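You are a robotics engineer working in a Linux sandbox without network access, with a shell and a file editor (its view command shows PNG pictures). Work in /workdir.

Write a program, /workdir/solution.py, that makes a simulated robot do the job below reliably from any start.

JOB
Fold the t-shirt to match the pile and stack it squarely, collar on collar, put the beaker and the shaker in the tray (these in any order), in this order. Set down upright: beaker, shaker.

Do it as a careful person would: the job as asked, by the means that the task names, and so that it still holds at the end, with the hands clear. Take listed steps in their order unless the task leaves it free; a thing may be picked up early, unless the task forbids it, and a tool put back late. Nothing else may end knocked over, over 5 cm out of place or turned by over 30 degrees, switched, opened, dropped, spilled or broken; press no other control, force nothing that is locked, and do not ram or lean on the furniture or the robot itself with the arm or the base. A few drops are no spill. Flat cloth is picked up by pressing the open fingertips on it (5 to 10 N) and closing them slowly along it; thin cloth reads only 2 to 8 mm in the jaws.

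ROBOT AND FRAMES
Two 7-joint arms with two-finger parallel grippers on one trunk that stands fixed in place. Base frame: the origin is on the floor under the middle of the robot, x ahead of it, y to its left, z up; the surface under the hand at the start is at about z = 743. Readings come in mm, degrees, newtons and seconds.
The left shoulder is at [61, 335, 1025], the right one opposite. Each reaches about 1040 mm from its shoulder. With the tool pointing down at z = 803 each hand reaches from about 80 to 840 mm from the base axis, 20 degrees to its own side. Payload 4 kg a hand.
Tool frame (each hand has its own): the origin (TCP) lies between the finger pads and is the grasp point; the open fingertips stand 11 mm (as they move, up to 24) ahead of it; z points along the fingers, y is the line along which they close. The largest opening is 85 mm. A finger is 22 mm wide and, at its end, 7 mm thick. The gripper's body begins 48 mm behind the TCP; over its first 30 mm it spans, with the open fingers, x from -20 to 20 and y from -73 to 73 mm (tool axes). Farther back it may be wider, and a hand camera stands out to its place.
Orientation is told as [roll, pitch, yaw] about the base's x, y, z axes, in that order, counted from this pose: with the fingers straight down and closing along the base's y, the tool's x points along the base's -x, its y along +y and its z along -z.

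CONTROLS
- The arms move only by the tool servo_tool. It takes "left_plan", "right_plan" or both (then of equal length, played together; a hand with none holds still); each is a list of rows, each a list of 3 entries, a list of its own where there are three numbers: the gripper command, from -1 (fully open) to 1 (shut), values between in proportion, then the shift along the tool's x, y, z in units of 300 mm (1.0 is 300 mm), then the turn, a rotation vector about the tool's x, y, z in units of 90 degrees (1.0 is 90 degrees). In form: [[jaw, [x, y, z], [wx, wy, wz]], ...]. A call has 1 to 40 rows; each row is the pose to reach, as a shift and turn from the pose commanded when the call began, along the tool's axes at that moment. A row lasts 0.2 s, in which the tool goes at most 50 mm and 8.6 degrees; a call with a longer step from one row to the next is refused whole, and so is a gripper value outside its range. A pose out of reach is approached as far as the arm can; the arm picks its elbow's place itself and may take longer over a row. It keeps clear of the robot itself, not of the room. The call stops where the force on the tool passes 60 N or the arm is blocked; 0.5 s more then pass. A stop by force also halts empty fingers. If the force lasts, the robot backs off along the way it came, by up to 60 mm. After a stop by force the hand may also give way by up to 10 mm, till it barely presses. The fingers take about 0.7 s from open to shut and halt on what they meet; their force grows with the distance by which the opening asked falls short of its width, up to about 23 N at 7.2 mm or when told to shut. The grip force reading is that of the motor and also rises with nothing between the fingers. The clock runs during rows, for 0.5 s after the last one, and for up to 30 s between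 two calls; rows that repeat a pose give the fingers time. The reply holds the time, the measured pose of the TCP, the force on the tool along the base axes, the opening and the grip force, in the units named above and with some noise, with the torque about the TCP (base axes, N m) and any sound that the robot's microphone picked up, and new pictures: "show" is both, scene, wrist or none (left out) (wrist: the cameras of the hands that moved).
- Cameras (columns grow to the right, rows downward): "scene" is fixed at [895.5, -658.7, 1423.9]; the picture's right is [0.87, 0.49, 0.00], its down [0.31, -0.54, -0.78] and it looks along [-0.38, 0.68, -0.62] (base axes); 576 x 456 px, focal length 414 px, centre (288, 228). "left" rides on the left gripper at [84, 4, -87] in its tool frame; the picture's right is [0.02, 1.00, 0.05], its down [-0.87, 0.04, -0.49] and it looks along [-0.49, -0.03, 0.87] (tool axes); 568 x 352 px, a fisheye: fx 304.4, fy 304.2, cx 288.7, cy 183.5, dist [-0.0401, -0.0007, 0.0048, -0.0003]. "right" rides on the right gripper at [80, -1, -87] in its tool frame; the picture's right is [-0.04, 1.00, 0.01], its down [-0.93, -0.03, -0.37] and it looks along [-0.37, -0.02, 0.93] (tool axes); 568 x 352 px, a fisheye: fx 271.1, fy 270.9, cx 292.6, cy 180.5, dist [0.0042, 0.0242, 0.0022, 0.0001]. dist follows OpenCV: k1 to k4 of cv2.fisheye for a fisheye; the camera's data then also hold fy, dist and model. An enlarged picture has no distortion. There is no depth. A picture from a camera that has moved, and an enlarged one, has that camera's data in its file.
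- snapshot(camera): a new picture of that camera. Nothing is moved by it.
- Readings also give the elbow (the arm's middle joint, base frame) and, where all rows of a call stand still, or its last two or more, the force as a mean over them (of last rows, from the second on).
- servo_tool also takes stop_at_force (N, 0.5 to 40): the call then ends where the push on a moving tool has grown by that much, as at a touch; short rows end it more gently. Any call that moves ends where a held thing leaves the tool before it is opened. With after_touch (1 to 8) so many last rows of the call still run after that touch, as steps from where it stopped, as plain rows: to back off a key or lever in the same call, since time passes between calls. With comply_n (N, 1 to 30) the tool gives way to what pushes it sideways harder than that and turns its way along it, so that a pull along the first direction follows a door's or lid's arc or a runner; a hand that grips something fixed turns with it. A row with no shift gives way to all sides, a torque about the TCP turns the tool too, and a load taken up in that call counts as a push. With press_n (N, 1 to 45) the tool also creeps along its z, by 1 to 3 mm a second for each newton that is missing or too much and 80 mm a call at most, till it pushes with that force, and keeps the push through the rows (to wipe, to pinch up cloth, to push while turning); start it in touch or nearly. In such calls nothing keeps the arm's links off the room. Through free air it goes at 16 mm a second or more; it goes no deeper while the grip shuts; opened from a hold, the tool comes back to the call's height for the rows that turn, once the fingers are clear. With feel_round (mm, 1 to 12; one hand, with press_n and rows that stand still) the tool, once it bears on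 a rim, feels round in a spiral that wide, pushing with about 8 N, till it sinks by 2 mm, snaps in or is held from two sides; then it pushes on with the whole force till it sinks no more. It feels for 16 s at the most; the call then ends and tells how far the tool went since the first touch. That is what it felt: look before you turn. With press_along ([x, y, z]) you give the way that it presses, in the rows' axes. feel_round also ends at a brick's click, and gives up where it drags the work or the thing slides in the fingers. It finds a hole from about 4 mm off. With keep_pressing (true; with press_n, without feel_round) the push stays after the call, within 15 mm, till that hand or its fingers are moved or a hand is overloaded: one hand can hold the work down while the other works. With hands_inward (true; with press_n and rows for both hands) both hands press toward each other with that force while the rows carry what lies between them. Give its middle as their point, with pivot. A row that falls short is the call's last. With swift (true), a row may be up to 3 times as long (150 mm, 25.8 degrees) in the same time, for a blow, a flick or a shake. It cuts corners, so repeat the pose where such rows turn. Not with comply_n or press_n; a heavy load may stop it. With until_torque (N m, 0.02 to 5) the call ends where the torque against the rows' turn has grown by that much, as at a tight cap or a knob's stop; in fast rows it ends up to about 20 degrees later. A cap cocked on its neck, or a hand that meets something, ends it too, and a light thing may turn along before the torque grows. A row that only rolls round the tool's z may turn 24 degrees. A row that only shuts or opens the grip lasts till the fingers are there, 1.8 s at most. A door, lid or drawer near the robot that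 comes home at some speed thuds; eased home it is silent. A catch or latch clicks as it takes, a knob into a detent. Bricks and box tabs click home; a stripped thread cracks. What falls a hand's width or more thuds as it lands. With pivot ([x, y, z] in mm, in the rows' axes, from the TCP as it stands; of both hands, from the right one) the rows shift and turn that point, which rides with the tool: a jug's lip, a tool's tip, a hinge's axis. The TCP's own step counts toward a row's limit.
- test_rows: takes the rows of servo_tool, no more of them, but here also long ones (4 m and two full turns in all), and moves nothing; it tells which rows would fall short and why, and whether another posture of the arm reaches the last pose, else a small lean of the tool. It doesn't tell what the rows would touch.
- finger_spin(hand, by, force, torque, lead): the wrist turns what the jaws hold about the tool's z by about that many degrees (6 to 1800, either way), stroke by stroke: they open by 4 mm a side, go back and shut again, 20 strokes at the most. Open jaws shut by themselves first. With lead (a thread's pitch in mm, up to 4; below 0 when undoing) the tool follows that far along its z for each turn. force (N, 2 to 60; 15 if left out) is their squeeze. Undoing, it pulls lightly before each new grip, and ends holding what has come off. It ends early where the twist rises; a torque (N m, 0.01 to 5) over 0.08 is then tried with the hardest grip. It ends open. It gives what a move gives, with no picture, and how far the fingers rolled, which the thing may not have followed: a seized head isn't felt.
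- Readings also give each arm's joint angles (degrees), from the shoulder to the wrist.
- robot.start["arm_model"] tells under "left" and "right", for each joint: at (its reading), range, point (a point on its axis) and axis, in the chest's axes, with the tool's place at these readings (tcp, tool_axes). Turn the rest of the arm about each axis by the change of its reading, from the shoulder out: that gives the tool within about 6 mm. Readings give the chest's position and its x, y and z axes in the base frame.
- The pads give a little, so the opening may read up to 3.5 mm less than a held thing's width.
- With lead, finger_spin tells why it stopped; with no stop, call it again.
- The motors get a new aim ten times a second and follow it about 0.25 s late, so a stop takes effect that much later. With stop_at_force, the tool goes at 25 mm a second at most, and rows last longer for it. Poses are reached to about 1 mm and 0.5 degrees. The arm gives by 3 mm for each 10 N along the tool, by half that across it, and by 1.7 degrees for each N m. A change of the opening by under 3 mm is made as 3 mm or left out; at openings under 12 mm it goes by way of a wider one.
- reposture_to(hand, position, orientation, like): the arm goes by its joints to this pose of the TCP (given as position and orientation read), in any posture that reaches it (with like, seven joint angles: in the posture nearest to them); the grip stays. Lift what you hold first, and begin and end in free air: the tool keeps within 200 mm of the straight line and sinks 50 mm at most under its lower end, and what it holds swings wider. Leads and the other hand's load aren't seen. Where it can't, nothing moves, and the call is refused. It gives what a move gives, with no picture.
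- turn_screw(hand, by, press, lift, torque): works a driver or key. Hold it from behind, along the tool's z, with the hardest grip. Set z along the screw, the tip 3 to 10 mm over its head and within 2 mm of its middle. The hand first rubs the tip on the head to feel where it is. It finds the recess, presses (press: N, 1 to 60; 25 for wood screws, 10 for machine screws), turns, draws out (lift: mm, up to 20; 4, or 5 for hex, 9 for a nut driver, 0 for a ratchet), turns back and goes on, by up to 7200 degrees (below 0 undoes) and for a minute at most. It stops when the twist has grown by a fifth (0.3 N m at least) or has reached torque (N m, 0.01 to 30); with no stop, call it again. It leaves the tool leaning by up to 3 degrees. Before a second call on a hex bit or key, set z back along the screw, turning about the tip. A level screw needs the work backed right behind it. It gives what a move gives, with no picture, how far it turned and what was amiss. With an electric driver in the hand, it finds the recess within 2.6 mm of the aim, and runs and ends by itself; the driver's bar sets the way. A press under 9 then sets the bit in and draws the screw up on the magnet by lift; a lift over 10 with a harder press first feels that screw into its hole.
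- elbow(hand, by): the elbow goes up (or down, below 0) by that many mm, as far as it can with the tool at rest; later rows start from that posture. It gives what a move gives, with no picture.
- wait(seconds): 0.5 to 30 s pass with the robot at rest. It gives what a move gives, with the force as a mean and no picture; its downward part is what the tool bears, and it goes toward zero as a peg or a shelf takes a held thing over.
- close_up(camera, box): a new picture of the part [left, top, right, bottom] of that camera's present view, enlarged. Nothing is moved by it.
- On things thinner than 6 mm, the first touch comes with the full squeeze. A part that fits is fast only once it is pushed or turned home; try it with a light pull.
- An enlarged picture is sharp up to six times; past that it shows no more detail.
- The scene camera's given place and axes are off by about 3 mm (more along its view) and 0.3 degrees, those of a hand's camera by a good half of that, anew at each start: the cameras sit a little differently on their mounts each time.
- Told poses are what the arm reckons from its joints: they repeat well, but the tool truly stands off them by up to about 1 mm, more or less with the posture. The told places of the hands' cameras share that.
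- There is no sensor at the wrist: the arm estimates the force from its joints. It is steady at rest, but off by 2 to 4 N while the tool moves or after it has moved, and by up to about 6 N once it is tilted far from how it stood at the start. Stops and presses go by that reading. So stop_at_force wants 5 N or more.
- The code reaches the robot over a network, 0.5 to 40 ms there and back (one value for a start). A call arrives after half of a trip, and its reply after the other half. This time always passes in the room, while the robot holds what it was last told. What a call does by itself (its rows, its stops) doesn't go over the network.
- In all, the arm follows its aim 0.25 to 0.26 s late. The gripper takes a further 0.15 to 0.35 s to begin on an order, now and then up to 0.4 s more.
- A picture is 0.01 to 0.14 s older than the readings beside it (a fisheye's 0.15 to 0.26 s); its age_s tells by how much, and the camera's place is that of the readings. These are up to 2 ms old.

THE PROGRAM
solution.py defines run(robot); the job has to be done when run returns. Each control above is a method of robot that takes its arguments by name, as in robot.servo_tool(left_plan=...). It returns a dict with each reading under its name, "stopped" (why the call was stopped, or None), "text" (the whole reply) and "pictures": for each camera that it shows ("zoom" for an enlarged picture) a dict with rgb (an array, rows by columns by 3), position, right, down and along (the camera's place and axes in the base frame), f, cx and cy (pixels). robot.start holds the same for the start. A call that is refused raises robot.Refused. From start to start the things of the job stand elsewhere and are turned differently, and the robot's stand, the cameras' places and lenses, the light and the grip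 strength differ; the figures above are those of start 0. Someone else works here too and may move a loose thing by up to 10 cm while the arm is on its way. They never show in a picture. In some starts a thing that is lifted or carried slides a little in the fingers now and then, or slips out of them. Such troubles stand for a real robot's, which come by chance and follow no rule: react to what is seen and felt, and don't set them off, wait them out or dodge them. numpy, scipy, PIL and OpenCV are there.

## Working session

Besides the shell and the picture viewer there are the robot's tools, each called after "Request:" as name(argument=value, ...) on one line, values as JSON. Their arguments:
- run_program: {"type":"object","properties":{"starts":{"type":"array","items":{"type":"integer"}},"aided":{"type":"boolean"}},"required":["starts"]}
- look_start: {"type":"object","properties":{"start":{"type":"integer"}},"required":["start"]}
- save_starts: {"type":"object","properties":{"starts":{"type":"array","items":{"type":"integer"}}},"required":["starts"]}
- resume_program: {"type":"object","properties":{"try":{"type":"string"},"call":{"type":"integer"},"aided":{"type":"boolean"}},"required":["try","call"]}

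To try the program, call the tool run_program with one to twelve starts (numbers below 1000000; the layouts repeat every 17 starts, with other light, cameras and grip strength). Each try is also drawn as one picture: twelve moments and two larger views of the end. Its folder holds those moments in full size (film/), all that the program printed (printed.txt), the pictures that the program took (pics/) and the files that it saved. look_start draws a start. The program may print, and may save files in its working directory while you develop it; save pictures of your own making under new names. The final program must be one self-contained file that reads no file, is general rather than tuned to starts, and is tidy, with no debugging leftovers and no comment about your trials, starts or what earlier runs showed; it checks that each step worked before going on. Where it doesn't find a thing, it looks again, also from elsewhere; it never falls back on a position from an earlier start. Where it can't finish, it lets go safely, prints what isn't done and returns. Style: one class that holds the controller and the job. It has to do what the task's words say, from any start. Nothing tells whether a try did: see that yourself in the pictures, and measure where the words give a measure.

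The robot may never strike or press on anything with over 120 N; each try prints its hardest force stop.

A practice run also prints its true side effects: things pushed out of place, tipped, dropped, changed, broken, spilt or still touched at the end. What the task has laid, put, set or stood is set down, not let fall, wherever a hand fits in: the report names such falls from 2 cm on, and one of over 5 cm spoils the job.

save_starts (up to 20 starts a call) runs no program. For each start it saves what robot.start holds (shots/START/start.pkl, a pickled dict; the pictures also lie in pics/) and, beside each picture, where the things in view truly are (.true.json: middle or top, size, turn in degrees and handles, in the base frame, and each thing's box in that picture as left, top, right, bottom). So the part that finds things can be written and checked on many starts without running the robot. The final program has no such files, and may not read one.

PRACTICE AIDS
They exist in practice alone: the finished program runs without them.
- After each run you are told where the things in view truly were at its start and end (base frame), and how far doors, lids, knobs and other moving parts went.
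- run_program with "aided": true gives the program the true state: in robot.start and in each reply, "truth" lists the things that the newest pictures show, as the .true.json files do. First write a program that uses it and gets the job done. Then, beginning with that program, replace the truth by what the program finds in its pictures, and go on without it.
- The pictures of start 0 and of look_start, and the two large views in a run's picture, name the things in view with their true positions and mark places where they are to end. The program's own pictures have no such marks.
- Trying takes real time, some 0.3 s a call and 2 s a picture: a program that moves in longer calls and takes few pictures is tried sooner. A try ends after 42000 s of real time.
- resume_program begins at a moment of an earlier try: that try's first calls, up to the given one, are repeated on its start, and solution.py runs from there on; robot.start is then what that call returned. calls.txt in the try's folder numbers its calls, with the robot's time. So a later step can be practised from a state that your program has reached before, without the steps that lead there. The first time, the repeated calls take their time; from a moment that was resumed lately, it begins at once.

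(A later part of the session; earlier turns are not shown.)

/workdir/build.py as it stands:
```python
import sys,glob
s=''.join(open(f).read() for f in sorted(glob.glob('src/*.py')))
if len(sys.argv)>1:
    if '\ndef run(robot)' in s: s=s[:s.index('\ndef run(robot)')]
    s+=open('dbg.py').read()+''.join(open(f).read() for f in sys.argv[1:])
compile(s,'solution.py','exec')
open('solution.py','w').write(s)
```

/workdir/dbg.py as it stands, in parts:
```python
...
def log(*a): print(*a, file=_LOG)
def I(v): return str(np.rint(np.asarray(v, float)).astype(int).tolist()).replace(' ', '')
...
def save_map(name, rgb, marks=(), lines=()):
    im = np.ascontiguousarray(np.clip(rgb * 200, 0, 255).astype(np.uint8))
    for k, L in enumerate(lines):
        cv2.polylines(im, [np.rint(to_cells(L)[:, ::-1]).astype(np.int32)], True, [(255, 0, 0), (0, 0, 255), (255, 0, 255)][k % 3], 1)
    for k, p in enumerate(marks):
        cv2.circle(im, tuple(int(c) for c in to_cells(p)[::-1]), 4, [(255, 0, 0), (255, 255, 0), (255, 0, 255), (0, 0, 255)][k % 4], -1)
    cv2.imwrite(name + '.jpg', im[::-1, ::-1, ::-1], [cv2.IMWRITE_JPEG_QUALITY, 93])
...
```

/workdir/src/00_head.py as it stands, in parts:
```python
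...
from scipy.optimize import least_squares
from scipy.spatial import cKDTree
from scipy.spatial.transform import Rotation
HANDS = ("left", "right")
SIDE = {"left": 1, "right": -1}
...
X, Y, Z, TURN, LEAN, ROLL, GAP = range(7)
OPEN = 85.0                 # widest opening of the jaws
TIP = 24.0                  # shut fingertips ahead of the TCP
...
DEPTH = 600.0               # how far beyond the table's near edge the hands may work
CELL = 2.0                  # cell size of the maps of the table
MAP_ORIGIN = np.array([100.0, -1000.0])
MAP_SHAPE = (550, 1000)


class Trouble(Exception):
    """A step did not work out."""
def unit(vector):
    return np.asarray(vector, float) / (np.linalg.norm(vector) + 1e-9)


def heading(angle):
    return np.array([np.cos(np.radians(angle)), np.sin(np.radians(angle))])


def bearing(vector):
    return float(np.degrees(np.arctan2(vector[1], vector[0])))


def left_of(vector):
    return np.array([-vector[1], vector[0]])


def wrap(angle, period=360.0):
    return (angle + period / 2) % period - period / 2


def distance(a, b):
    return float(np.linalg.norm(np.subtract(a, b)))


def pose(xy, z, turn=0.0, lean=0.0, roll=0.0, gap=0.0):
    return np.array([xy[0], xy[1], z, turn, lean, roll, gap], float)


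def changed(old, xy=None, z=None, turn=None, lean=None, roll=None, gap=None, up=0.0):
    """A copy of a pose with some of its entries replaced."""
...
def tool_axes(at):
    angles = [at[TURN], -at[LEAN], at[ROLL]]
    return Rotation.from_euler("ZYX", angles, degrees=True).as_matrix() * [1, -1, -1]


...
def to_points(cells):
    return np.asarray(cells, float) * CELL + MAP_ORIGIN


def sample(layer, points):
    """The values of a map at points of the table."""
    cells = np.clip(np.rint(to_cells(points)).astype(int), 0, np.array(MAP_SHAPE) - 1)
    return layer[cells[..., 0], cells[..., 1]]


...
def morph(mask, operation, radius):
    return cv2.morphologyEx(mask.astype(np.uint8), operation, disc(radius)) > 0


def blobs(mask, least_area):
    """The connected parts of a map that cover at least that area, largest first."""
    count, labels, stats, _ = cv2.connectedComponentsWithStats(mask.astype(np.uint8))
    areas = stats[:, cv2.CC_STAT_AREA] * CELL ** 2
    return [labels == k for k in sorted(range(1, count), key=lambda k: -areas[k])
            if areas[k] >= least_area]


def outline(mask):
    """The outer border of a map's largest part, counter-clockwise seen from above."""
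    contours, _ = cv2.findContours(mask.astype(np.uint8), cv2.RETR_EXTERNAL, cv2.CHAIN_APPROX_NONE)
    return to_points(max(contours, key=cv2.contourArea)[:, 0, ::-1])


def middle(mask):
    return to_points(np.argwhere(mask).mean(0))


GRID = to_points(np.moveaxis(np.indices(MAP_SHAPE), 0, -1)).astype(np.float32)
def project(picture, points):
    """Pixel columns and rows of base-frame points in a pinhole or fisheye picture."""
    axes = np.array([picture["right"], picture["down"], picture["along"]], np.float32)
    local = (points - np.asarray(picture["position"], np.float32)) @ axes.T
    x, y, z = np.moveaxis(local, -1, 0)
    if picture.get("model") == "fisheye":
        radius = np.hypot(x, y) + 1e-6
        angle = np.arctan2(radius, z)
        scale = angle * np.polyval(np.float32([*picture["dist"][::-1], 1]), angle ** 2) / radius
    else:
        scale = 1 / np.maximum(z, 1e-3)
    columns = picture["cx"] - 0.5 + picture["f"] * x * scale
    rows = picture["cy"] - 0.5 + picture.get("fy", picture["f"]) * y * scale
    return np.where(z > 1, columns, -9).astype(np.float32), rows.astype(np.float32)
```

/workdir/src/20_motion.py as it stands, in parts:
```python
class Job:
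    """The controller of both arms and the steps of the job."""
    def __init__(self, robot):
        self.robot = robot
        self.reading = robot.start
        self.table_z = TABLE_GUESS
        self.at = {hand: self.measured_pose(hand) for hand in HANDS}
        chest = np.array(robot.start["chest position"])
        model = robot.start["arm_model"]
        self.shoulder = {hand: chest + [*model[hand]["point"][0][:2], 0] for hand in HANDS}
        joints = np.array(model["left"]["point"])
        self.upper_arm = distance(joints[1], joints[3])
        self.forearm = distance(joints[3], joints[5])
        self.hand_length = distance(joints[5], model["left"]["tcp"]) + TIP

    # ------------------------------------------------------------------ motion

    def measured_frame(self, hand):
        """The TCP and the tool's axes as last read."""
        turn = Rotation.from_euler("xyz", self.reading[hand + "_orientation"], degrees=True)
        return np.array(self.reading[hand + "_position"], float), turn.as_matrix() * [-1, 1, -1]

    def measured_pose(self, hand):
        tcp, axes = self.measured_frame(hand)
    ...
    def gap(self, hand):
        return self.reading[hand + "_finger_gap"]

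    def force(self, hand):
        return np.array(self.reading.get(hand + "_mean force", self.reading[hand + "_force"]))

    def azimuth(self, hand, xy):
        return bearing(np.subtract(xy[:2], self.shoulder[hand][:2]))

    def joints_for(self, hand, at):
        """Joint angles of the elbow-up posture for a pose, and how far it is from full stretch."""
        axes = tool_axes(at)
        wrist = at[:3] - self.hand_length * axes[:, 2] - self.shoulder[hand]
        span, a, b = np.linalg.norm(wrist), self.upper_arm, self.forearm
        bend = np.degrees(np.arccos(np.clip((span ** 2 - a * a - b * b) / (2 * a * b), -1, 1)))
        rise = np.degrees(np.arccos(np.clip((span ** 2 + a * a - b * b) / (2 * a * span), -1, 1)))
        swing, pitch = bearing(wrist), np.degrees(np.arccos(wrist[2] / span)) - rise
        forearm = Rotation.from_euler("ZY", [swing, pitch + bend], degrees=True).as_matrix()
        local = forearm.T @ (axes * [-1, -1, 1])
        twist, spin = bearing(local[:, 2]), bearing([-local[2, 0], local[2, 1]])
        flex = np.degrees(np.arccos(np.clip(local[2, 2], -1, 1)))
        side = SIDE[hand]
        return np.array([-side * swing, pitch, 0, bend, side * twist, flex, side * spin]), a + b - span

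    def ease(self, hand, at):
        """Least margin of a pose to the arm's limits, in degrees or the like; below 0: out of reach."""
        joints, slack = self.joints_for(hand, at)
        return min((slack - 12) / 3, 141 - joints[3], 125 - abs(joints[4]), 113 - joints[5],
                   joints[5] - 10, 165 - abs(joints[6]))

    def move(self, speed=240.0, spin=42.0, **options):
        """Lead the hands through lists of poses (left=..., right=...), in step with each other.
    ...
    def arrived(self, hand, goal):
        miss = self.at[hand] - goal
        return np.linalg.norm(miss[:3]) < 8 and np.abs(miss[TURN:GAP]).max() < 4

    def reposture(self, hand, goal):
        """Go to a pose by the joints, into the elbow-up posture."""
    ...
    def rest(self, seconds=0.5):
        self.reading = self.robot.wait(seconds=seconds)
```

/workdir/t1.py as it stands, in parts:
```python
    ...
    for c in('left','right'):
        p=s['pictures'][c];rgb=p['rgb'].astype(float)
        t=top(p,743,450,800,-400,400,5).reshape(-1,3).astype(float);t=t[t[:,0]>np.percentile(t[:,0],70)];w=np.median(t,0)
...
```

View /workdir/v/a.png

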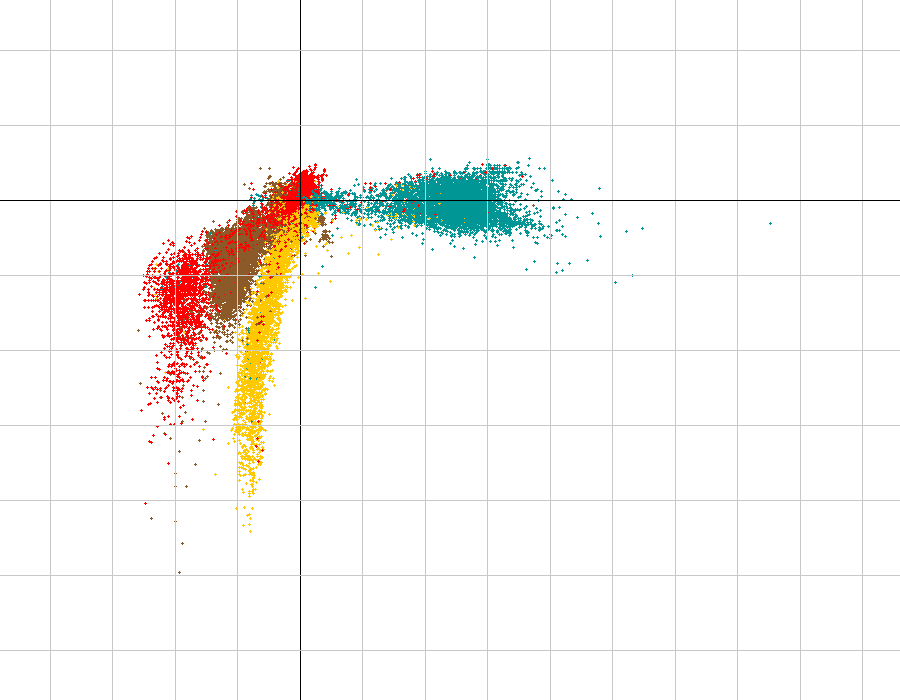

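```bash
cd /workdir; python3 - <<'E'
s=open('src/20_motion.py').read()
s=s.replace('''        return np.array(self.reading.get(hand + "_mean force", self.reading[hand + "_force"]))''','''        return np.array(self.reading[hand + "_force"], float)''')
s=s.replace('''        side = SIDE[hand]
        return np.array([-side''','''        if flex < 45 and abs(twist) > 90:
            twist, flex, spin = wrap(twist + 180), -flex, wrap(spin + 180)
        side = SIDE[hand]
        return np.array([-side''')
s=s.replace('''                   joints[5] - 10, 165''','''                   165''')
s+='''    def within_reach(self, hand, at, most_lean=90):
        """The pose with its lean changed no more than the arm needs, or None."""
        for lean in sorted(range(0, most_lean + 1, 5), key=lambda lean: abs(lean - at[LEAN])):
            if self.ease(hand, changed(at, lean=lean)) > 2:
                return changed(at, lean=lean)
        return None

    def travel(self, clear=150.0, **goals):
        """Bring empty hands to poses, keeping that far above the table on the way."""
        paths = {}
        for hand, goal in goals.items():
            here, low = self.at[hand], self.table_z + clear
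            paths[hand] = [changed(here, z=max(here[Z], low)), changed(goal, z=max(goal[Z], low)), goal]
        needed = [any(self.at[hand][Z] < path[0][Z] - 5 for hand, path in paths.items()), True,
                  any(path[2][Z] < path[1][Z] for path in paths.values())]
        self.move(speed=550, spin=110, **{hand: np.array(path)[needed] for hand, path in paths.items()})
        for hand, goal in goals.items():
            if not self.arrived(hand, goal):
                self.move(**{hand: goal})
            if not self.arrived(hand, goal):
                self.move(**{hand: changed(self.at[hand], z=max(self.at[hand][Z], self.table_z + 200))})
                self.reposture(hand, changed(goal, z=max(goal[Z], self.table_z + 200)))
                self.move(**{hand: goal})
            if not self.arrived(hand, goal):
                raise Trouble(f"the {hand} hand does not get to {np.rint(goal[:3])}")

    def home(self, hand):
        """The pose, out of the way, from which a hand's camera sees its half of the table."""
        return pose([560, SIDE[hand] * 330], self.table_z + 540, lean=30, gap=OPEN)

    def go_home(self, *hands):
        self.travel(**{hand: self.home(hand) for hand in hands})
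        for hand in hands:
            joints = self.reading[hand + "_joint angles"]
            if abs(joints[2]) > 70 or abs(joints[4]) > 90:
                self.reposture(hand, self.home(hand))

    def set_gap(self, gap, *hands):
        self.move(**{hand: changed(self.at[hand], gap=gap) for hand in hands})

'''
open('src/20_motion.py','w').write(s)
E
cat > src/10_view.py <<'E'
def box_corners(xs, ys, zs):
    return np.array([[x, y, z] for x in xs for y in ys for z in zs], float)


def gripper_boxes(gap):
    """Boxes in the tool frame around the fingers, their links and the gripper's body."""
    tip = TIP - 13 * (gap / OPEN) ** 3
    boxes = [box_corners((-20, 20), (-45, 45), (-80, -48))]
    for side in (-1, 1):
        inner = side * gap / 2
        boxes.append(box_corners((-11, 11), (inner, inner + side * 10), (tip - 40, tip)))
        boxes.append(box_corners((-19, 19), (inner, inner + side * 32), (-80, tip - 40)))
    return boxes


def table_view(picture, height, hidden=None):
    """A picture laid onto a level plane, balanced on the table's colour and sorted by hue."""
    points = np.dstack([GRID, np.full(MAP_SHAPE, height, np.float32)])
    columns, rows = project(picture, points)
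    free = np.ones(picture["rgb"].shape[:2], np.uint8) if hidden is None else 1 - hidden
    seen = cv2.remap(free, columns, rows, cv2.INTER_NEAREST) > 0
    rgb = cv2.remap(picture["rgb"], columns, rows, cv2.INTER_LINEAR, borderMode=cv2.BORDER_REPLICATE)
    return {"rgb": rgb.astype(np.float32), "seen": seen, "eye": np.array(picture["position"], float)}


def sort_colours(view, table):
    """Add masks of the cloth's, the beaker's and the brown things' hues to a view."""
    pixels = view["rgb"][view["seen"] & table][::7]
    if len(pixels) < 20:
        raise Trouble("the table is not in view")
    white = np.median(pixels[pixels[:, 0] >= 0.8 * np.percentile(pixels[:, 0], 95)], axis=0)
    view["rgb"] = (view["rgb"] + 2) / (white + 2)
    red, green, blue = np.moveaxis(cv2.GaussianBlur(view["rgb"], (0, 0), 0.7), -1, 0)
    a, b = np.log(green / red), np.log(blue / green)
    lit = view["seen"] & (red + green > 0.15)
    view["cloth"] = lit & (a > 0.25) & (np.abs(b) < 0.6 * a)
    view["beaker"] = lit & (b < -0.17) & (b < 1.8 * a) & (a < 0.1) & (red > 0.35)
    view["brown"] = lit & (a < -0.16) & (b > 1.7 * a) & (green < 0.65)
    view["pale"] = lit & (red > 0.5) & (np.hypot(a, b) < 0.16)
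    return view


def filled(mask):
    return ndimage.binary_fill_holes(mask)


def clearance_map(mask):
    """Each cell's distance from the nearest cell of the mask."""
    return cv2.distanceTransform((~mask).astype(np.uint8), cv2.DIST_L2, 5) * CELL


def rectangle(points):
    """Centre, unit long axis, length and width of the smallest rectangle around points."""
    centre, (length, width), angle = cv2.minAreaRect(np.float32(points))
    if width > length:
        length, width, angle = width, length, angle + 90
    return np.array(centre), heading(angle), length, width


def raised(view, points, plane, height):
    """Where points seen on a plane truly are if they lie that much above it."""
    eye = view["eye"]
    return eye[:2] + (points - eye[:2]) * (1 - height / (eye[2] - plane))


E
cat > src/30_survey.py <<'E'
    # ------------------------------------------------------------------ looking

    def look(self, hand, around=None, radius=0.0):
        """A view of the table by a hand's camera; enlarged if a place and its radius are given."""
        if around is None:
            picture = self.robot.snapshot(camera=hand)["pictures"][hand]
        else:
            ring = [[*(around + radius * heading(a)), self.table_z] for a in range(0, 360, 30)]
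            camera = self.hand_camera(hand)
            columns, rows = project(camera, np.array(ring))
            height, width = camera["rgb"].shape[:2]
            left, right = np.clip([columns.min(), columns.max()], [40, 100], [width - 100, width - 40])
            top, bottom = np.clip([rows.min(), rows.max()], [0, 60], [height - 60, height])
            box = [int(left), int(top), int(right), int(bottom)]
            picture = self.robot.close_up(camera=hand, box=box)["pictures"]["zoom"]
        tcp, axes = self.measured_frame(hand)
        hidden = np.zeros(picture["rgb"].shape[:2], np.uint8)
        for box in gripper_boxes(self.gap(hand)):
            pixels = np.stack(project(picture, tcp + box @ axes.T), -1)
            cv2.fillConvexPoly(hidden, cv2.convexHull(np.clip(pixels, -9999, 9999).astype(np.int32)), 1)
        hidden = cv2.dilate(hidden, np.ones((int(picture["f"] / 12),) * 2, np.uint8))
        return sort_colours(table_view(picture, self.table_z, hidden), self.table)

    def hand_camera(self, hand):
        """The data of a hand's camera at the hand's present pose."""
        tcp, axes = self.measured_frame(hand)
        camera = dict(self.robot.start["pictures"][hand])
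        camera.update({key: axes @ vector for key, vector in self.mount[hand].items()})
        camera["position"] += tcp
        return camera

    def on_table(self, points):
        """Distance beyond the table's near edge and place along it, growing to the left."""
        return (np.asarray(points)[..., :2] - self.origin) @ np.array([self.ahead, self.along]).T

    def spot(self, beyond, along):
        return self.origin + beyond * self.ahead + along * self.along

    def survey(self):
        """Find the table, its height and the pile."""
        for hand in HANDS:
            if not self.reposture(hand, changed(self.home(hand), xy=[460, SIDE[hand] * 330], lean=15, up=-70)):
                self.travel(**{hand: self.home(hand)})
        self.set_gap(OPEN, *HANDS)
        views = [self.look(hand) for hand in HANDS]
        self.find_table(views)
        self.feel_table(views)
        self.travel(**{hand: changed(self.home(hand), xy=[460, SIDE[hand] * 330], lean=15, up=-70)
                       for hand in HANDS})
        self.find_table([self.look(hand) for hand in HANDS])
        self.go_home(*HANDS)
        self.take_stock()
        self.find_pile()

    def find_table(self, views):
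        """Fit the near edge and the ends of the table top."""
        left = GRID[..., 1] > 0
        bright = np.where(left, *[view["seen"] & (view["rgb"][..., 0] > 0.55) for view in views])
        parts = blobs(morph(bright, cv2.MORPH_OPEN, 8), 1e5)
        if not parts:
            raise Trouble("the table was not found")
        top = max(parts, key=lambda part: (part & self.table).sum())
        columns = np.flatnonzero(top.any(0))
        edge = to_points(np.stack([top[:, columns].argmax(0), columns], -1))
        fits = []
        for angle in np.arange(-30, 30, 0.25):
            offsets = np.sort(edge @ heading(angle))
            counts = np.searchsorted(offsets, offsets + 8) - np.arange(len(offsets))
            fits.append((counts.max(), angle, offsets[counts.argmax()] + 4))
        _, angle, offset = max(fits)
        self.ahead = heading(angle)
        self.along = left_of(self.ahead)
        self.origin = np.array([offset / self.ahead[0], 0.0])
        beyond, along = np.moveaxis(self.on_table(GRID), -1, 0)
        self.ends = np.percentile(along[top & (beyond < 250)], [0.1, 99.9])
        self.table = (beyond > 0) & (beyond < DEPTH + 100) & (along > self.ends[0]) & (along < self.ends[1])

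    def feel_table(self, views):
        """Touch a bare place of the table to learn its height."""
        room = clearance_map(~(self.table & views[0]["pale"] & views[1]["pale"]))
        room[np.linalg.norm(GRID - self.shoulder["right"][:2], axis=-1) > 690] = 0
        place = to_points(np.unravel_index(room.argmax(), MAP_SHAPE))
        above = pose(place, self.table_z + 30, self.azimuth("right", place))
        self.travel(right=above)
        self.rest()
        if not self.move(right=changed(above, up=-60), speed=12, stop_at_force=7):
            raise Trouble("the table top was not felt")
        self.table_z = self.at["right"][Z]

    def take_stock(self):
        """Find the shirt, the pile, the tray and the two cups from above with both cameras."""
        views = [self.look(hand) for hand in HANDS]
        sights = {}
        for view in views:
            cloths = blobs(filled(morph(view["cloth"] & self.table, cv2.MORPH_CLOSE, 4)), 8000)
            bare = self.table & ~np.any([np.zeros(MAP_SHAPE, bool), *cloths], axis=0)
            found = [("pile" if self.is_pile(view, part) else "shirt", part) for part in cloths]
            for part in blobs(filled(morph(view["brown"] & bare, cv2.MORPH_CLOSE, 8)), 150):
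                found.append(("tray" if rectangle(outline(part))[3] > 72 else "shaker", part))
            found += [("beaker", part) for part in
                      blobs(filled(morph(view["beaker"] & bare, cv2.MORPH_CLOSE, 8)), 400)]
            for name in ("pile", "shirt", "tray", "shaker", "beaker"):
                parts = [part for kind, part in found if kind == name]
                if parts:
                    sights.setdefault(name, []).append((view, parts[0]))
        for name, seen in sights.items():
            view, part = min(seen, key=lambda sight: distance(sight[0]["eye"][:2], middle(sight[1])))
            if name in CUPS:
                self.cups[name] = raised(view, middle(part), self.table_z, 25)
            else:
                self.places[name] = part
        return sights

    def is_pile(self, view, part):
        """The pile is the cloth that lies squarely with its print up, or where it was seen before."""
        if "pile" in self.places:
            return (part & self.places["pile"]).sum() > 0.3 * self.places["pile"].sum()
        _, _, length, width = rectangle(outline(part))
        printed = part & (view["rgb"][..., 0] > 0.55)
        return part.sum() * CELL ** 2 > 0.8 * length * width and printed.sum() > 0.03 * part.sum()

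    def overhead(self, hand, place, height):
        """A pose from which a hand's camera sees a place of the table from above."""
        for drop in np.arange(0, height - 100, 30):
            for lean in (25, 35, 45, 55):
                for turn in (bearing(self.ahead), self.azimuth(hand, place)):
                    at = pose(place, self.table_z + height - drop, turn, lean, gap=OPEN)
                    at[:2] -= (tool_axes(at) @ (self.mount[hand]["position"] - [0, 0, TIP]))[:2]
                    at[:2] -= heading(turn) * (height - drop) * np.tan(np.radians(max(lean - 35, 0)))
                    if self.ease(hand, at) > 2:
                        return at
        raise Trouble(f"the {hand} camera cannot look down on {np.rint(place)}")

    def find_pile(self):
        """Measure the pile's place, size and height and the way its collars point."""
        if "pile" not in self.places:
            raise Trouble("the pile was not found")
        guess, sights = middle(self.places["pile"]), []
        for shift in (140 * self.along, -140 * self.along, 0):
            self.travel(right=self.overhead("right", guess + shift, 290))
            view = self.look("right", guess, 210)
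            parts = blobs(filled(morph(view["cloth"], cv2.MORPH_OPEN, 4)), 15000)
            if not parts:
                raise Trouble("the pile was not found")
            part = min(parts, key=lambda part: distance(middle(part), guess))
            sights.append((view["eye"], middle(part & (view["rgb"][..., 0] > 0.55))))
        (eye_a, print_a), (eye_b, print_b), (_, print_middle) = sights
        parallax = (print_b - print_a) @ self.along
        height = (eye_a[2] - self.table_z) * parallax / (parallax + distance(eye_a, eye_b))
        border = raised(view, outline(part), self.table_z, 0.6 * height)
        centre, axis, length, width = rectangle(border)
        if (print_middle - middle(part)) @ axis > 0:
            axis = -axis
        self.pile = {"centre": centre, "axis": axis, "length": length, "width": width, "height": height}
        self.places["pile"] = part

    def find_tray(self):
        """The tray's centre, long axis, length and width, seen from close above."""
        guess = middle(self.places["tray"])
        self.travel(right=self.overhead("right", guess, 260))
        view = self.look("right", guess, 220)
        for part in blobs(filled(morph(view["brown"] & self.table, cv2.MORPH_CLOSE, 8)), 4000):
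            tray = rectangle(raised(view, outline(part), self.table_z, 14))
            if tray[3] > 72:
                self.places["tray"] = part
                return tray
        raise Trouble("the tray was not found")

E
cat > src/40_cups.py <<'E'
    # ------------------------------------------------------------------ beaker and shaker

    def measure_cup(self, view, name):
        """Axis and radius of a standing cup, from the near edge and the width of its outline."""
        mask = view["beaker" if name == "beaker" else "brown"] & self.table & ~self.places["pile"]
        parts = [part for part in blobs(morph(mask, cv2.MORPH_CLOSE, 8), 500)
                 if name == "beaker" or (part & self.places["tray"]).sum() < 0.5 * part.sum()]
        if not parts:
            return None
        part = min(parts, key=lambda part: distance(middle(part), self.cups[name]))
        rays = outline(part) - view["eye"][:2]
        toward = unit(rays.mean(0))
        angles = np.arctan2(rays @ left_of(toward), rays @ toward)
        spread = np.sin(np.ptp(angles) / 2)
        if np.ptp(angles) > 1.2:
            return None
        toward = heading(bearing(toward) + np.degrees(angles.max() + angles.min()) / 2)
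        away = (rays @ toward).min() / (1 - CUPS[name]["taper"] * spread)
        return view["eye"][:2] + away * toward, away * spread

    def sight_cup(self, hand, name):
        """Look at a cup from close by, from a side where nothing stands before it."""
        place = self.cups[name]
        room = clearance_map(self.tall_things(name))
        sides = []
        for angle in range(0, 360, 30):
            try:
                at = self.overhead(hand, place + 130 * heading(angle), 200)
            except Trouble:
                continue
            if heading(angle) @ heading(at[TURN]) < 0.1:
                sides.append((min(sample(room, place + 60 * heading(angle)), 60) - at[LEAN] / 5, at))
        for _, at in sorted(sides, key=lambda side: -side[0])[:3]:
            self.travel(**{hand: at})
            cup = self.measure_cup(self.look(hand, place, 170), name)
            if cup and 19 < cup[1] < 36:
                self.cups[name] = cup[0]
                return cup[1]
        raise Trouble(f"the {name} was not found standing")

    def tall_things(self, apart_from):
        """A map of what a low hand must keep off."""
        mask = self.places["pile"] | self.places.get("shirt", False)
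        for name, place in self.cups.items():
            if name != apart_from:
                mask = mask | (np.linalg.norm(GRID - place, axis=-1) < 32)
        return mask

    def cup_pose(self, name, place, turn, lean):
        """The pose that has a cup on the table between the pads."""
        at = pose(place, self.table_z + CUPS[name]["grip"] + lean / 6, turn, lean, gap=OPEN)
        at[:3] += 18 * tool_axes(at)[:, 2]
        return at

    def cup_grips(self, hand, name, place, lean, room):
        """The ways to hold a cup at a place as (merit, turn), best first."""
        grips = []
        for turn in self.azimuth(hand, place) + np.arange(-90, 91, 10):
            fingers = [place + x * heading(turn) + y * heading(turn + 90)
                       for x in (-14, 14) for y in (-68, -45, 45, 68)]
            space = sample(room, fingers).min()
            ease = self.ease(hand, self.cup_pose(name, place, turn, lean))
            if ease > 0 and space > 4:
                off_line = abs(turn - self.azimuth(hand, place))
                grips.append((min(space, 35) + min(ease, 8) - off_line / 15, turn))
        return sorted(grips, reverse=True)

    def low_route(self, hand, start, goal, room):
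        """Corners of a way across the table that keeps off tall things and within reach."""
        step = 5
        points, space = GRID[::step, ::step], room[::step, ::step]
        reach = np.linalg.norm(points - self.shoulder[hand][:2], axis=-1)
        limit = max(700, *(distance(end, self.shoulder[hand][:2]) for end in (start, goal)))
        inside = clearance_map(~self.table)[::step, ::step]
        cost = (1 + (np.maximum(95 - space, 0) / 14) ** 3 + np.maximum(reach - limit, 0) / 4
                + np.maximum(60 - inside, 0)).ravel()
        index = np.arange(cost.size).reshape(space.shape)
        pairs = [(index[1:], index[:-1]), (index[:, 1:], index[:, :-1]),
                 (index[1:, 1:], index[:-1, :-1]), (index[1:, :-1], index[:-1, 1:])]
        a, b = (np.concatenate([pair[k].ravel() for pair in pairs]) for k in (0, 1))
        points = points.reshape(-1, 2)
        weights = (cost[a] + cost[b]) * np.linalg.norm(points[a] - points[b], axis=1)
        first, node = (np.linalg.norm(points - end, axis=1).argmin() for end in (start, goal))
        _, before = dijkstra(coo_matrix((weights, (a, b)), (cost.size,) * 2), directed=False,
                             indices=first, return_predecessors=True)
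        route = [goal]
        while node != first:
            node = before[node]
            route.append(points[node])
        return cv2.approxPolyDP(np.float32([start, *route[::-1]]), 10, False)[:, 0]

    def plan_carry(self, hand, name, goal):
        """Poses that take a cup low over the table to a goal, or None if this hand cannot."""
        start, room = self.cups[name], clearance_map(self.tall_things(name))
        route = self.low_route(hand, start, goal, room)
        gone = np.r_[0, np.cumsum(np.linalg.norm(np.diff(route, axis=0), axis=1))]
        stops = np.linspace(0, gone[-1], int(gone[-1] / 22) + 2)
        route = np.stack([np.interp(stops, gone, route[:, k]) for k in (0, 1)], -1)
        plans = []
        for lean in (0, 15, 30, 45):
            for merit_a, first in self.cup_grips(hand, name, start, lean, room)[:3]:
                for merit_b, last in self.cup_grips(hand, name, goal, lean, room)[:3]:
                    turns = np.interp(stops, [0.2 * gone[-1], 0.8 * gone[-1]], [first, last])
                    path = [self.cup_pose(name, place, turn, lean) for place, turn in zip(route, turns)]
                    if all(self.ease(hand, at) > -2 for at in path):
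                        plans.append((merit_a + merit_b - lean / 2, np.array(path)))
        if not plans:
            return None
        return max(plans, key=lambda plan: plan[0])[1], sample(room, route).min() > 30

    def take_cup(self, hand, name, goal):
        """Grip a cup; returns the planned carry and the cup's width in the jaws."""
        for _ in range(4):
            radius = self.sight_cup(hand, name)
            plan = self.plan_carry(hand, name, goal)
            if plan is None:
                raise Trouble(f"the {hand} hand cannot carry the {name}")
            grip = plan[0][0]
            self.travel(**{hand: changed(grip, z=self.table_z + 95)})
            cup = self.measure_cup(self.look(hand, self.cups[name], 110), name)
            if cup is None or distance(cup[0], self.cups[name]) > 9:
                continue
            if self.move(speed=25, stop_at_force=9, **{hand: grip}):
                continue
            self.move(**{hand: [changed(grip, gap=gap) for gap in np.linspace(OPEN, 2 * radius - 12, 7)]})
            self.set_gap(0, hand)
            if self.gap(hand) > 35:
                return plan
            self.set_gap(OPEN, hand)
        raise Trouble(f"the {name} could not be gripped")

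    def carry_cup(self, hand, name, goal):
        """Pick up a cup, carry it low over the table and stand it at the goal."""
        path, free = self.take_cup(hand, name, goal)
        width = self.gap(hand)
        over_tray = sample(clearance_map(self.places["tray"]), path[:, :2]).min() < 50
        lift = 125 if not free else 22 if over_tray else 12
        path = [changed(at, gap=0, up=lift) for at in path]
        self.move(speed=80, **{hand: path[0]})
        for part in (path[1:], [changed(path[-1], up=12 - lift)]):
            if self.gap(hand) > width - 10:
                self.move(speed=130, **{hand: part})
        held = self.gap(hand) > width - 10
        if held:
            self.rest()
            self.move(speed=10, stop_at_force=6, **{hand: changed(self.at[hand], z=path[-1][Z] - lift - 10)})
        here = self.at[hand]
        self.cups[name] = (here[:3] - 18 * tool_axes(here)[:, 2])[:2]
        self.move(**{hand: [changed(here, gap=gap) for gap in np.linspace(width - 4, min(width + 22, OPEN), 5)]})
        self.rest()
        self.move(speed=100, **{hand: changed(self.at[hand], z=self.table_z + 150)})
        if not held or distance(self.cups[name], goal) > 15:
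            raise Trouble(f"the {name} did not get to its place")

    def free_place(self, name, wish, hands, allowed=True):
        """The clear place nearest to a wished one that these hands reach."""
        room = clearance_map(self.tall_things(name) | self.places["tray"])
        cost = np.linalg.norm(GRID - wish, axis=-1) + 6 * np.maximum(90 - room, 0)
        for hand in hands:
            cost += 4 * np.maximum(np.linalg.norm(GRID - self.shoulder[hand][:2], axis=-1) - 790, 0)
        cost[~(allowed & (clearance_map(~self.table) > 75) & (room > 50))] = np.inf
        return to_points(np.unravel_index(cost.argmin(), MAP_SHAPE))

    def bring_cup(self, name, goal):
        """Stand a cup at a goal on the right, passing it from hand to hand by way of the table."""
        if self.plan_carry("right", name, goal) is None:
            wish = self.spot(220, self.on_table(self.pile["centre"])[1] + 280)
            self.carry_cup("left", name, self.free_place(name, wish, HANDS))
            self.go_home("left")
        self.carry_cup("right", name, goal)

    def clear_the_table(self):
        """Stand the cups beyond the tray, where the shirt cannot sweep them over."""
        beyond, along = self.on_table(middle(self.places["tray"]))
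        limit = min(along, self.on_table(self.pile["centre"])[1]) - 40
        for _ in range(6):
            in_the_way = [name for name in CUPS if self.on_table(self.cups[name])[1] > limit + 40]
            if not in_the_way:
                return
            name = min(in_the_way, key=lambda name: self.on_table(self.cups[name])[1])
            try:
                self.bring_cup(name, self.free_place(name, self.spot(beyond + 60, along - 230), ["right"],
                                                     self.on_table(GRID)[..., 1] < limit))
            except Trouble as trouble:
                self.report(trouble)
            self.go_home(*HANDS)
            self.take_stock()
        raise Trouble("the cups could not be moved out of the shirt's way")

    def report(self, trouble):
        print(f"Trying again: {trouble}.")

E
python3 - <<'E'
s=open('/workdir/src/00_head.py').read()
s=s.replace("from scipy.spatial import cKDTree","from scipy.sparse import coo_matrix\nfrom scipy.sparse.csgraph import dijkstra\nfrom scipy.spatial import cKDTree")
s=s.replace('''MAP_SHAPE = (550, 1000)
''','''MAP_SHAPE = (550, 1000)
# For each cup: the height at which it is gripped, and its foot's width over its greatest width.
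CUPS = {"beaker": {"grip": 34.0, "taper": 0.8}, "shaker": {"grip": 44.0, "taper": 1.0}}
''')
open('/workdir/src/00_head.py','w').write(s)
s=open('/workdir/src/20_motion.py').read()
s=s.replace('''["tcp"]) + TIP
''','''["tcp"]) + TIP
        self.mount = {}
        for hand in HANDS:
            (tcp, axes), camera = self.measured_frame(hand), robot.start["pictures"][hand]
            self.mount[hand] = {key: axes.T @ camera[key] for key in ("right", "down", "along")}
            self.mount[hand]["position"] = axes.T @ (camera["position"] - tcp)
        self.table = (np.abs(GRID[..., 0] - 620) < 180) & (np.abs(GRID[..., 1]) < 400)
        self.origin = self.ahead = self.along = self.ends = self.pile = None
        self.places, self.cups = {}, {}
''')
open('/workdir/src/20_motion.py','w').write(s)
E
cat > e2.py <<'E'
class Dev(Job):
    def report(s,t): log('TROUBLE',t)
    def measure_cup(s,view,name):
        c=Job.measure_cup(s,view,name); t=s.robot.truth.get(name)
        if t: log('CUP',name,c and (c[0]-t['centre'][:2],round(2*c[1]-t['size'][0],1)),t['tilt'])
        save_map(f'cup{s.robot.n:03}',view['rgb']*(0.4+0.6*view['seen'][...,None]),[c[0]] if c else [])
        return c
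    def take_stock(s):
        r=Job.take_stock(s)
        log('STOCK',{k:len(v) for k,v in r.items()},[I(s.cups[n]-s.robot.truth[n]['centre'][:2]) for n in s.cups if n in s.robot.truth])
        return r
    def main(s):
        s.survey()
        T=s.robot.truth;p=T['folded teal t-shirt']
        log('TABLE',s.origin,round(bearing(s.ahead),1),s.ends,round(s.table_z-T['beaker']['foot_top_z'][0],1),'pile',s.on_table(s.pile['centre']),s.pile['centre']-p['centre'][:2],I([bearing(s.pile['axis'])-p['yaw']-90,s.pile['length'],s.pile['width'],s.pile['height']]))
        s.clear_the_table()
E
python3 build.py e2.py
```

```text
(no output)
```

Request:
run_program(starts=[5,12,16], aided=true)

```text
start 5: the program ran to its end; ended at 152 s after 148 calls; force stops 0; side effects: none; picture: runs/005_start5/film.png
truly, at the start (base frame, mm): teal t-shirt middle [579.0, 180.0, 778.0], its own corners (two of the hem, then the upper outer ends) [[563.0, 134.0, 746.0], [558.0, 201.0, 746.0], [541.0, 269.0, 746.0], [621.0, 114.0, 745.0]], the middle of its top edge [567.0, 216.0, 796.0], 18% lying open; beaker middle [752.0, 394.0, 770.0], turned 89.0 degrees; tray top [766.0, -434.0, 749.0], turned -96.0 degrees; shaker middle [701.0, 236.0, 780.0], turned 171.0 degrees; folded teal t-shirt middle [569.0, -484.0, 775.0], turned -90.0 degrees; folded teal t-shirt middle [579.0, -481.0, 754.0], turned -93.0 degrees; tray middle [766.0, -434.0, 752.0], turned -96.0 degrees
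truly, at the end (base frame, mm): teal t-shirt middle [579.0, 180.0, 778.0], its own corners (two of the hem, then the upper outer ends) [[563.0, 134.0, 746.0], [558.0, 201.0, 746.0], [541.0, 269.0, 746.0], [621.0, 114.0, 745.0]], the middle of its top edge [567.0, 216.0, 796.0], 18% lying open; beaker middle [752.0, 394.0, 770.0], turned 89.0 degrees; tray top [766.0, -434.0, 749.0], turned -96.0 degrees; shaker middle [701.0, 236.0, 780.0], turned 171.0 degrees
       ~~~~~~~~^^
  File "solution.py", line 831, in main
    s.clear_the_table()
    ~~~~~~~~~~~~~~~~~^^
  File "solution.py", line 746, in clear_the_table
    raise Trouble("the cups could not be moved out of the shirt's way")
<run_path>.Trouble: the cups could not be moved out of the shirt's way

start 12: the program ran to its end; ended at 176 s after 134 calls; force stops 0; side effects: none; picture: runs/005_start12/film.png
truly, at the start (base frame, mm): teal t-shirt middle [475.0, 448.0, 777.0], its own corners (two of the hem, then the upper outer ends) [[461.0, 401.0, 745.0], [454.0, 468.0, 745.0], [434.0, 535.0, 745.0], [520.0, 384.0, 744.0]], the middle of its top edge [462.0, 484.0, 795.0], 18% lying open; beaker middle [566.0, 268.0, 770.0], turned -37.0 degrees; tray top [763.0, -264.0, 748.0], turned -95.0 degrees; shaker middle [656.0, 459.0, 783.0], turned 65.0 degrees; folded teal t-shirt middle [535.0, -189.0, 775.0], turned -76.0 degrees; folded teal t-shirt middle [545.0, -182.0, 753.0], turned -79.0 degrees; tray middle [763.0, -264.0, 751.0], turned -95.0 degrees
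truly, at the end (base frame, mm): teal t-shirt middle [475.0, 448.0, 777.0], its own corners (two of the hem, then the upper outer ends) [[461.0, 401.0, 745.0], [454.0, 468.0, 745.0], [434.0, 535.0, 745.0], [520.0, 384.0, 744.0]], the middle of its top edge [462.0, 484.0, 795.0], 18% lying open; beaker middle [566.0, 268.0, 770.0], turned -37.0 degrees; tray top [763.0, -264.0, 748.0], turned -95.0 degrees; shaker middle [656.0, 459.0, 783.0], turned 65.0 degrees
solution.py:119: RuntimeWarning: Mean of empty slice.
  return to_points(np.argwhere(mask).mean(0))
  ret = um.true_divide(
solution.py:759: RuntimeWarning: invalid value encountered in cast
  def I(v): return str(np.rint(np.asarray(v, float)).astype(int).tolist()).replace(' ', '')
       ~~~~~~~~^^
  File "solution.py", line 831, in main
    s.clear_the_table()
    ~~~~~~~~~~~~~~~~~^^
  File "solution.py", line 746, in clear_the_table
    raise Trouble("the cups could not be moved out of the shirt's way")
<run_path>.Trouble: the cups could not be moved out of the shirt's way

start 16: the program ran to its end; ended at 158 s after 134 calls; force stops 0; side effects: none; picture: runs/005_start16/film.png
truly, at the start (base frame, mm): teal t-shirt middle [399.0, 292.0, 774.0], its own corners (two of the hem, then the upper outer ends) [[366.0, 256.0, 742.0], [389.0, 319.0, 742.0], [401.0, 388.0, 742.0], [411.0, 215.0, 742.0]], the middle of its top edge [403.0, 330.0, 793.0], 18% lying open; beaker middle [608.0, 256.0, 771.0], turned 132.0 degrees; tray top [620.0, -410.0, 745.0], turned -82.0 degrees; shaker middle [530.0, 246.0, 780.0], turned -142.0 degrees; folded teal t-shirt middle [425.0, -431.0, 772.0], turned -82.0 degrees; folded teal t-shirt middle [436.0, -424.0, 751.0], turned -84.0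 degrees
truly, at the end (base frame, mm): teal t-shirt middle [399.0, 292.0, 774.0], its own corners (two of the hem, then the upper outer ends) [[366.0, 256.0, 742.0], [389.0, 319.0, 742.0], [401.0, 388.0, 742.0], [411.0, 215.0, 742.0]], the middle of its top edge [403.0, 330.0, 793.0], 18% lying open; beaker middle [608.0, 256.0, 771.0], turned 132.0 degrees; tray top [620.0, -410.0, 745.0], turned -82.0 degrees; shaker middle [530.0, 246.0, 780.0], turned -142.0 degrees
       ~~~~~~~~^^
  File "solution.py", line 831, in main
    s.clear_the_table()
    ~~~~~~~~~~~~~~~~~^^
  File "solution.py", line 746, in clear_the_table
    raise Trouble("the cups could not be moved out of the shirt's way")
<run_path>.Trouble: the cups could not be moved out of the shirt's way
```

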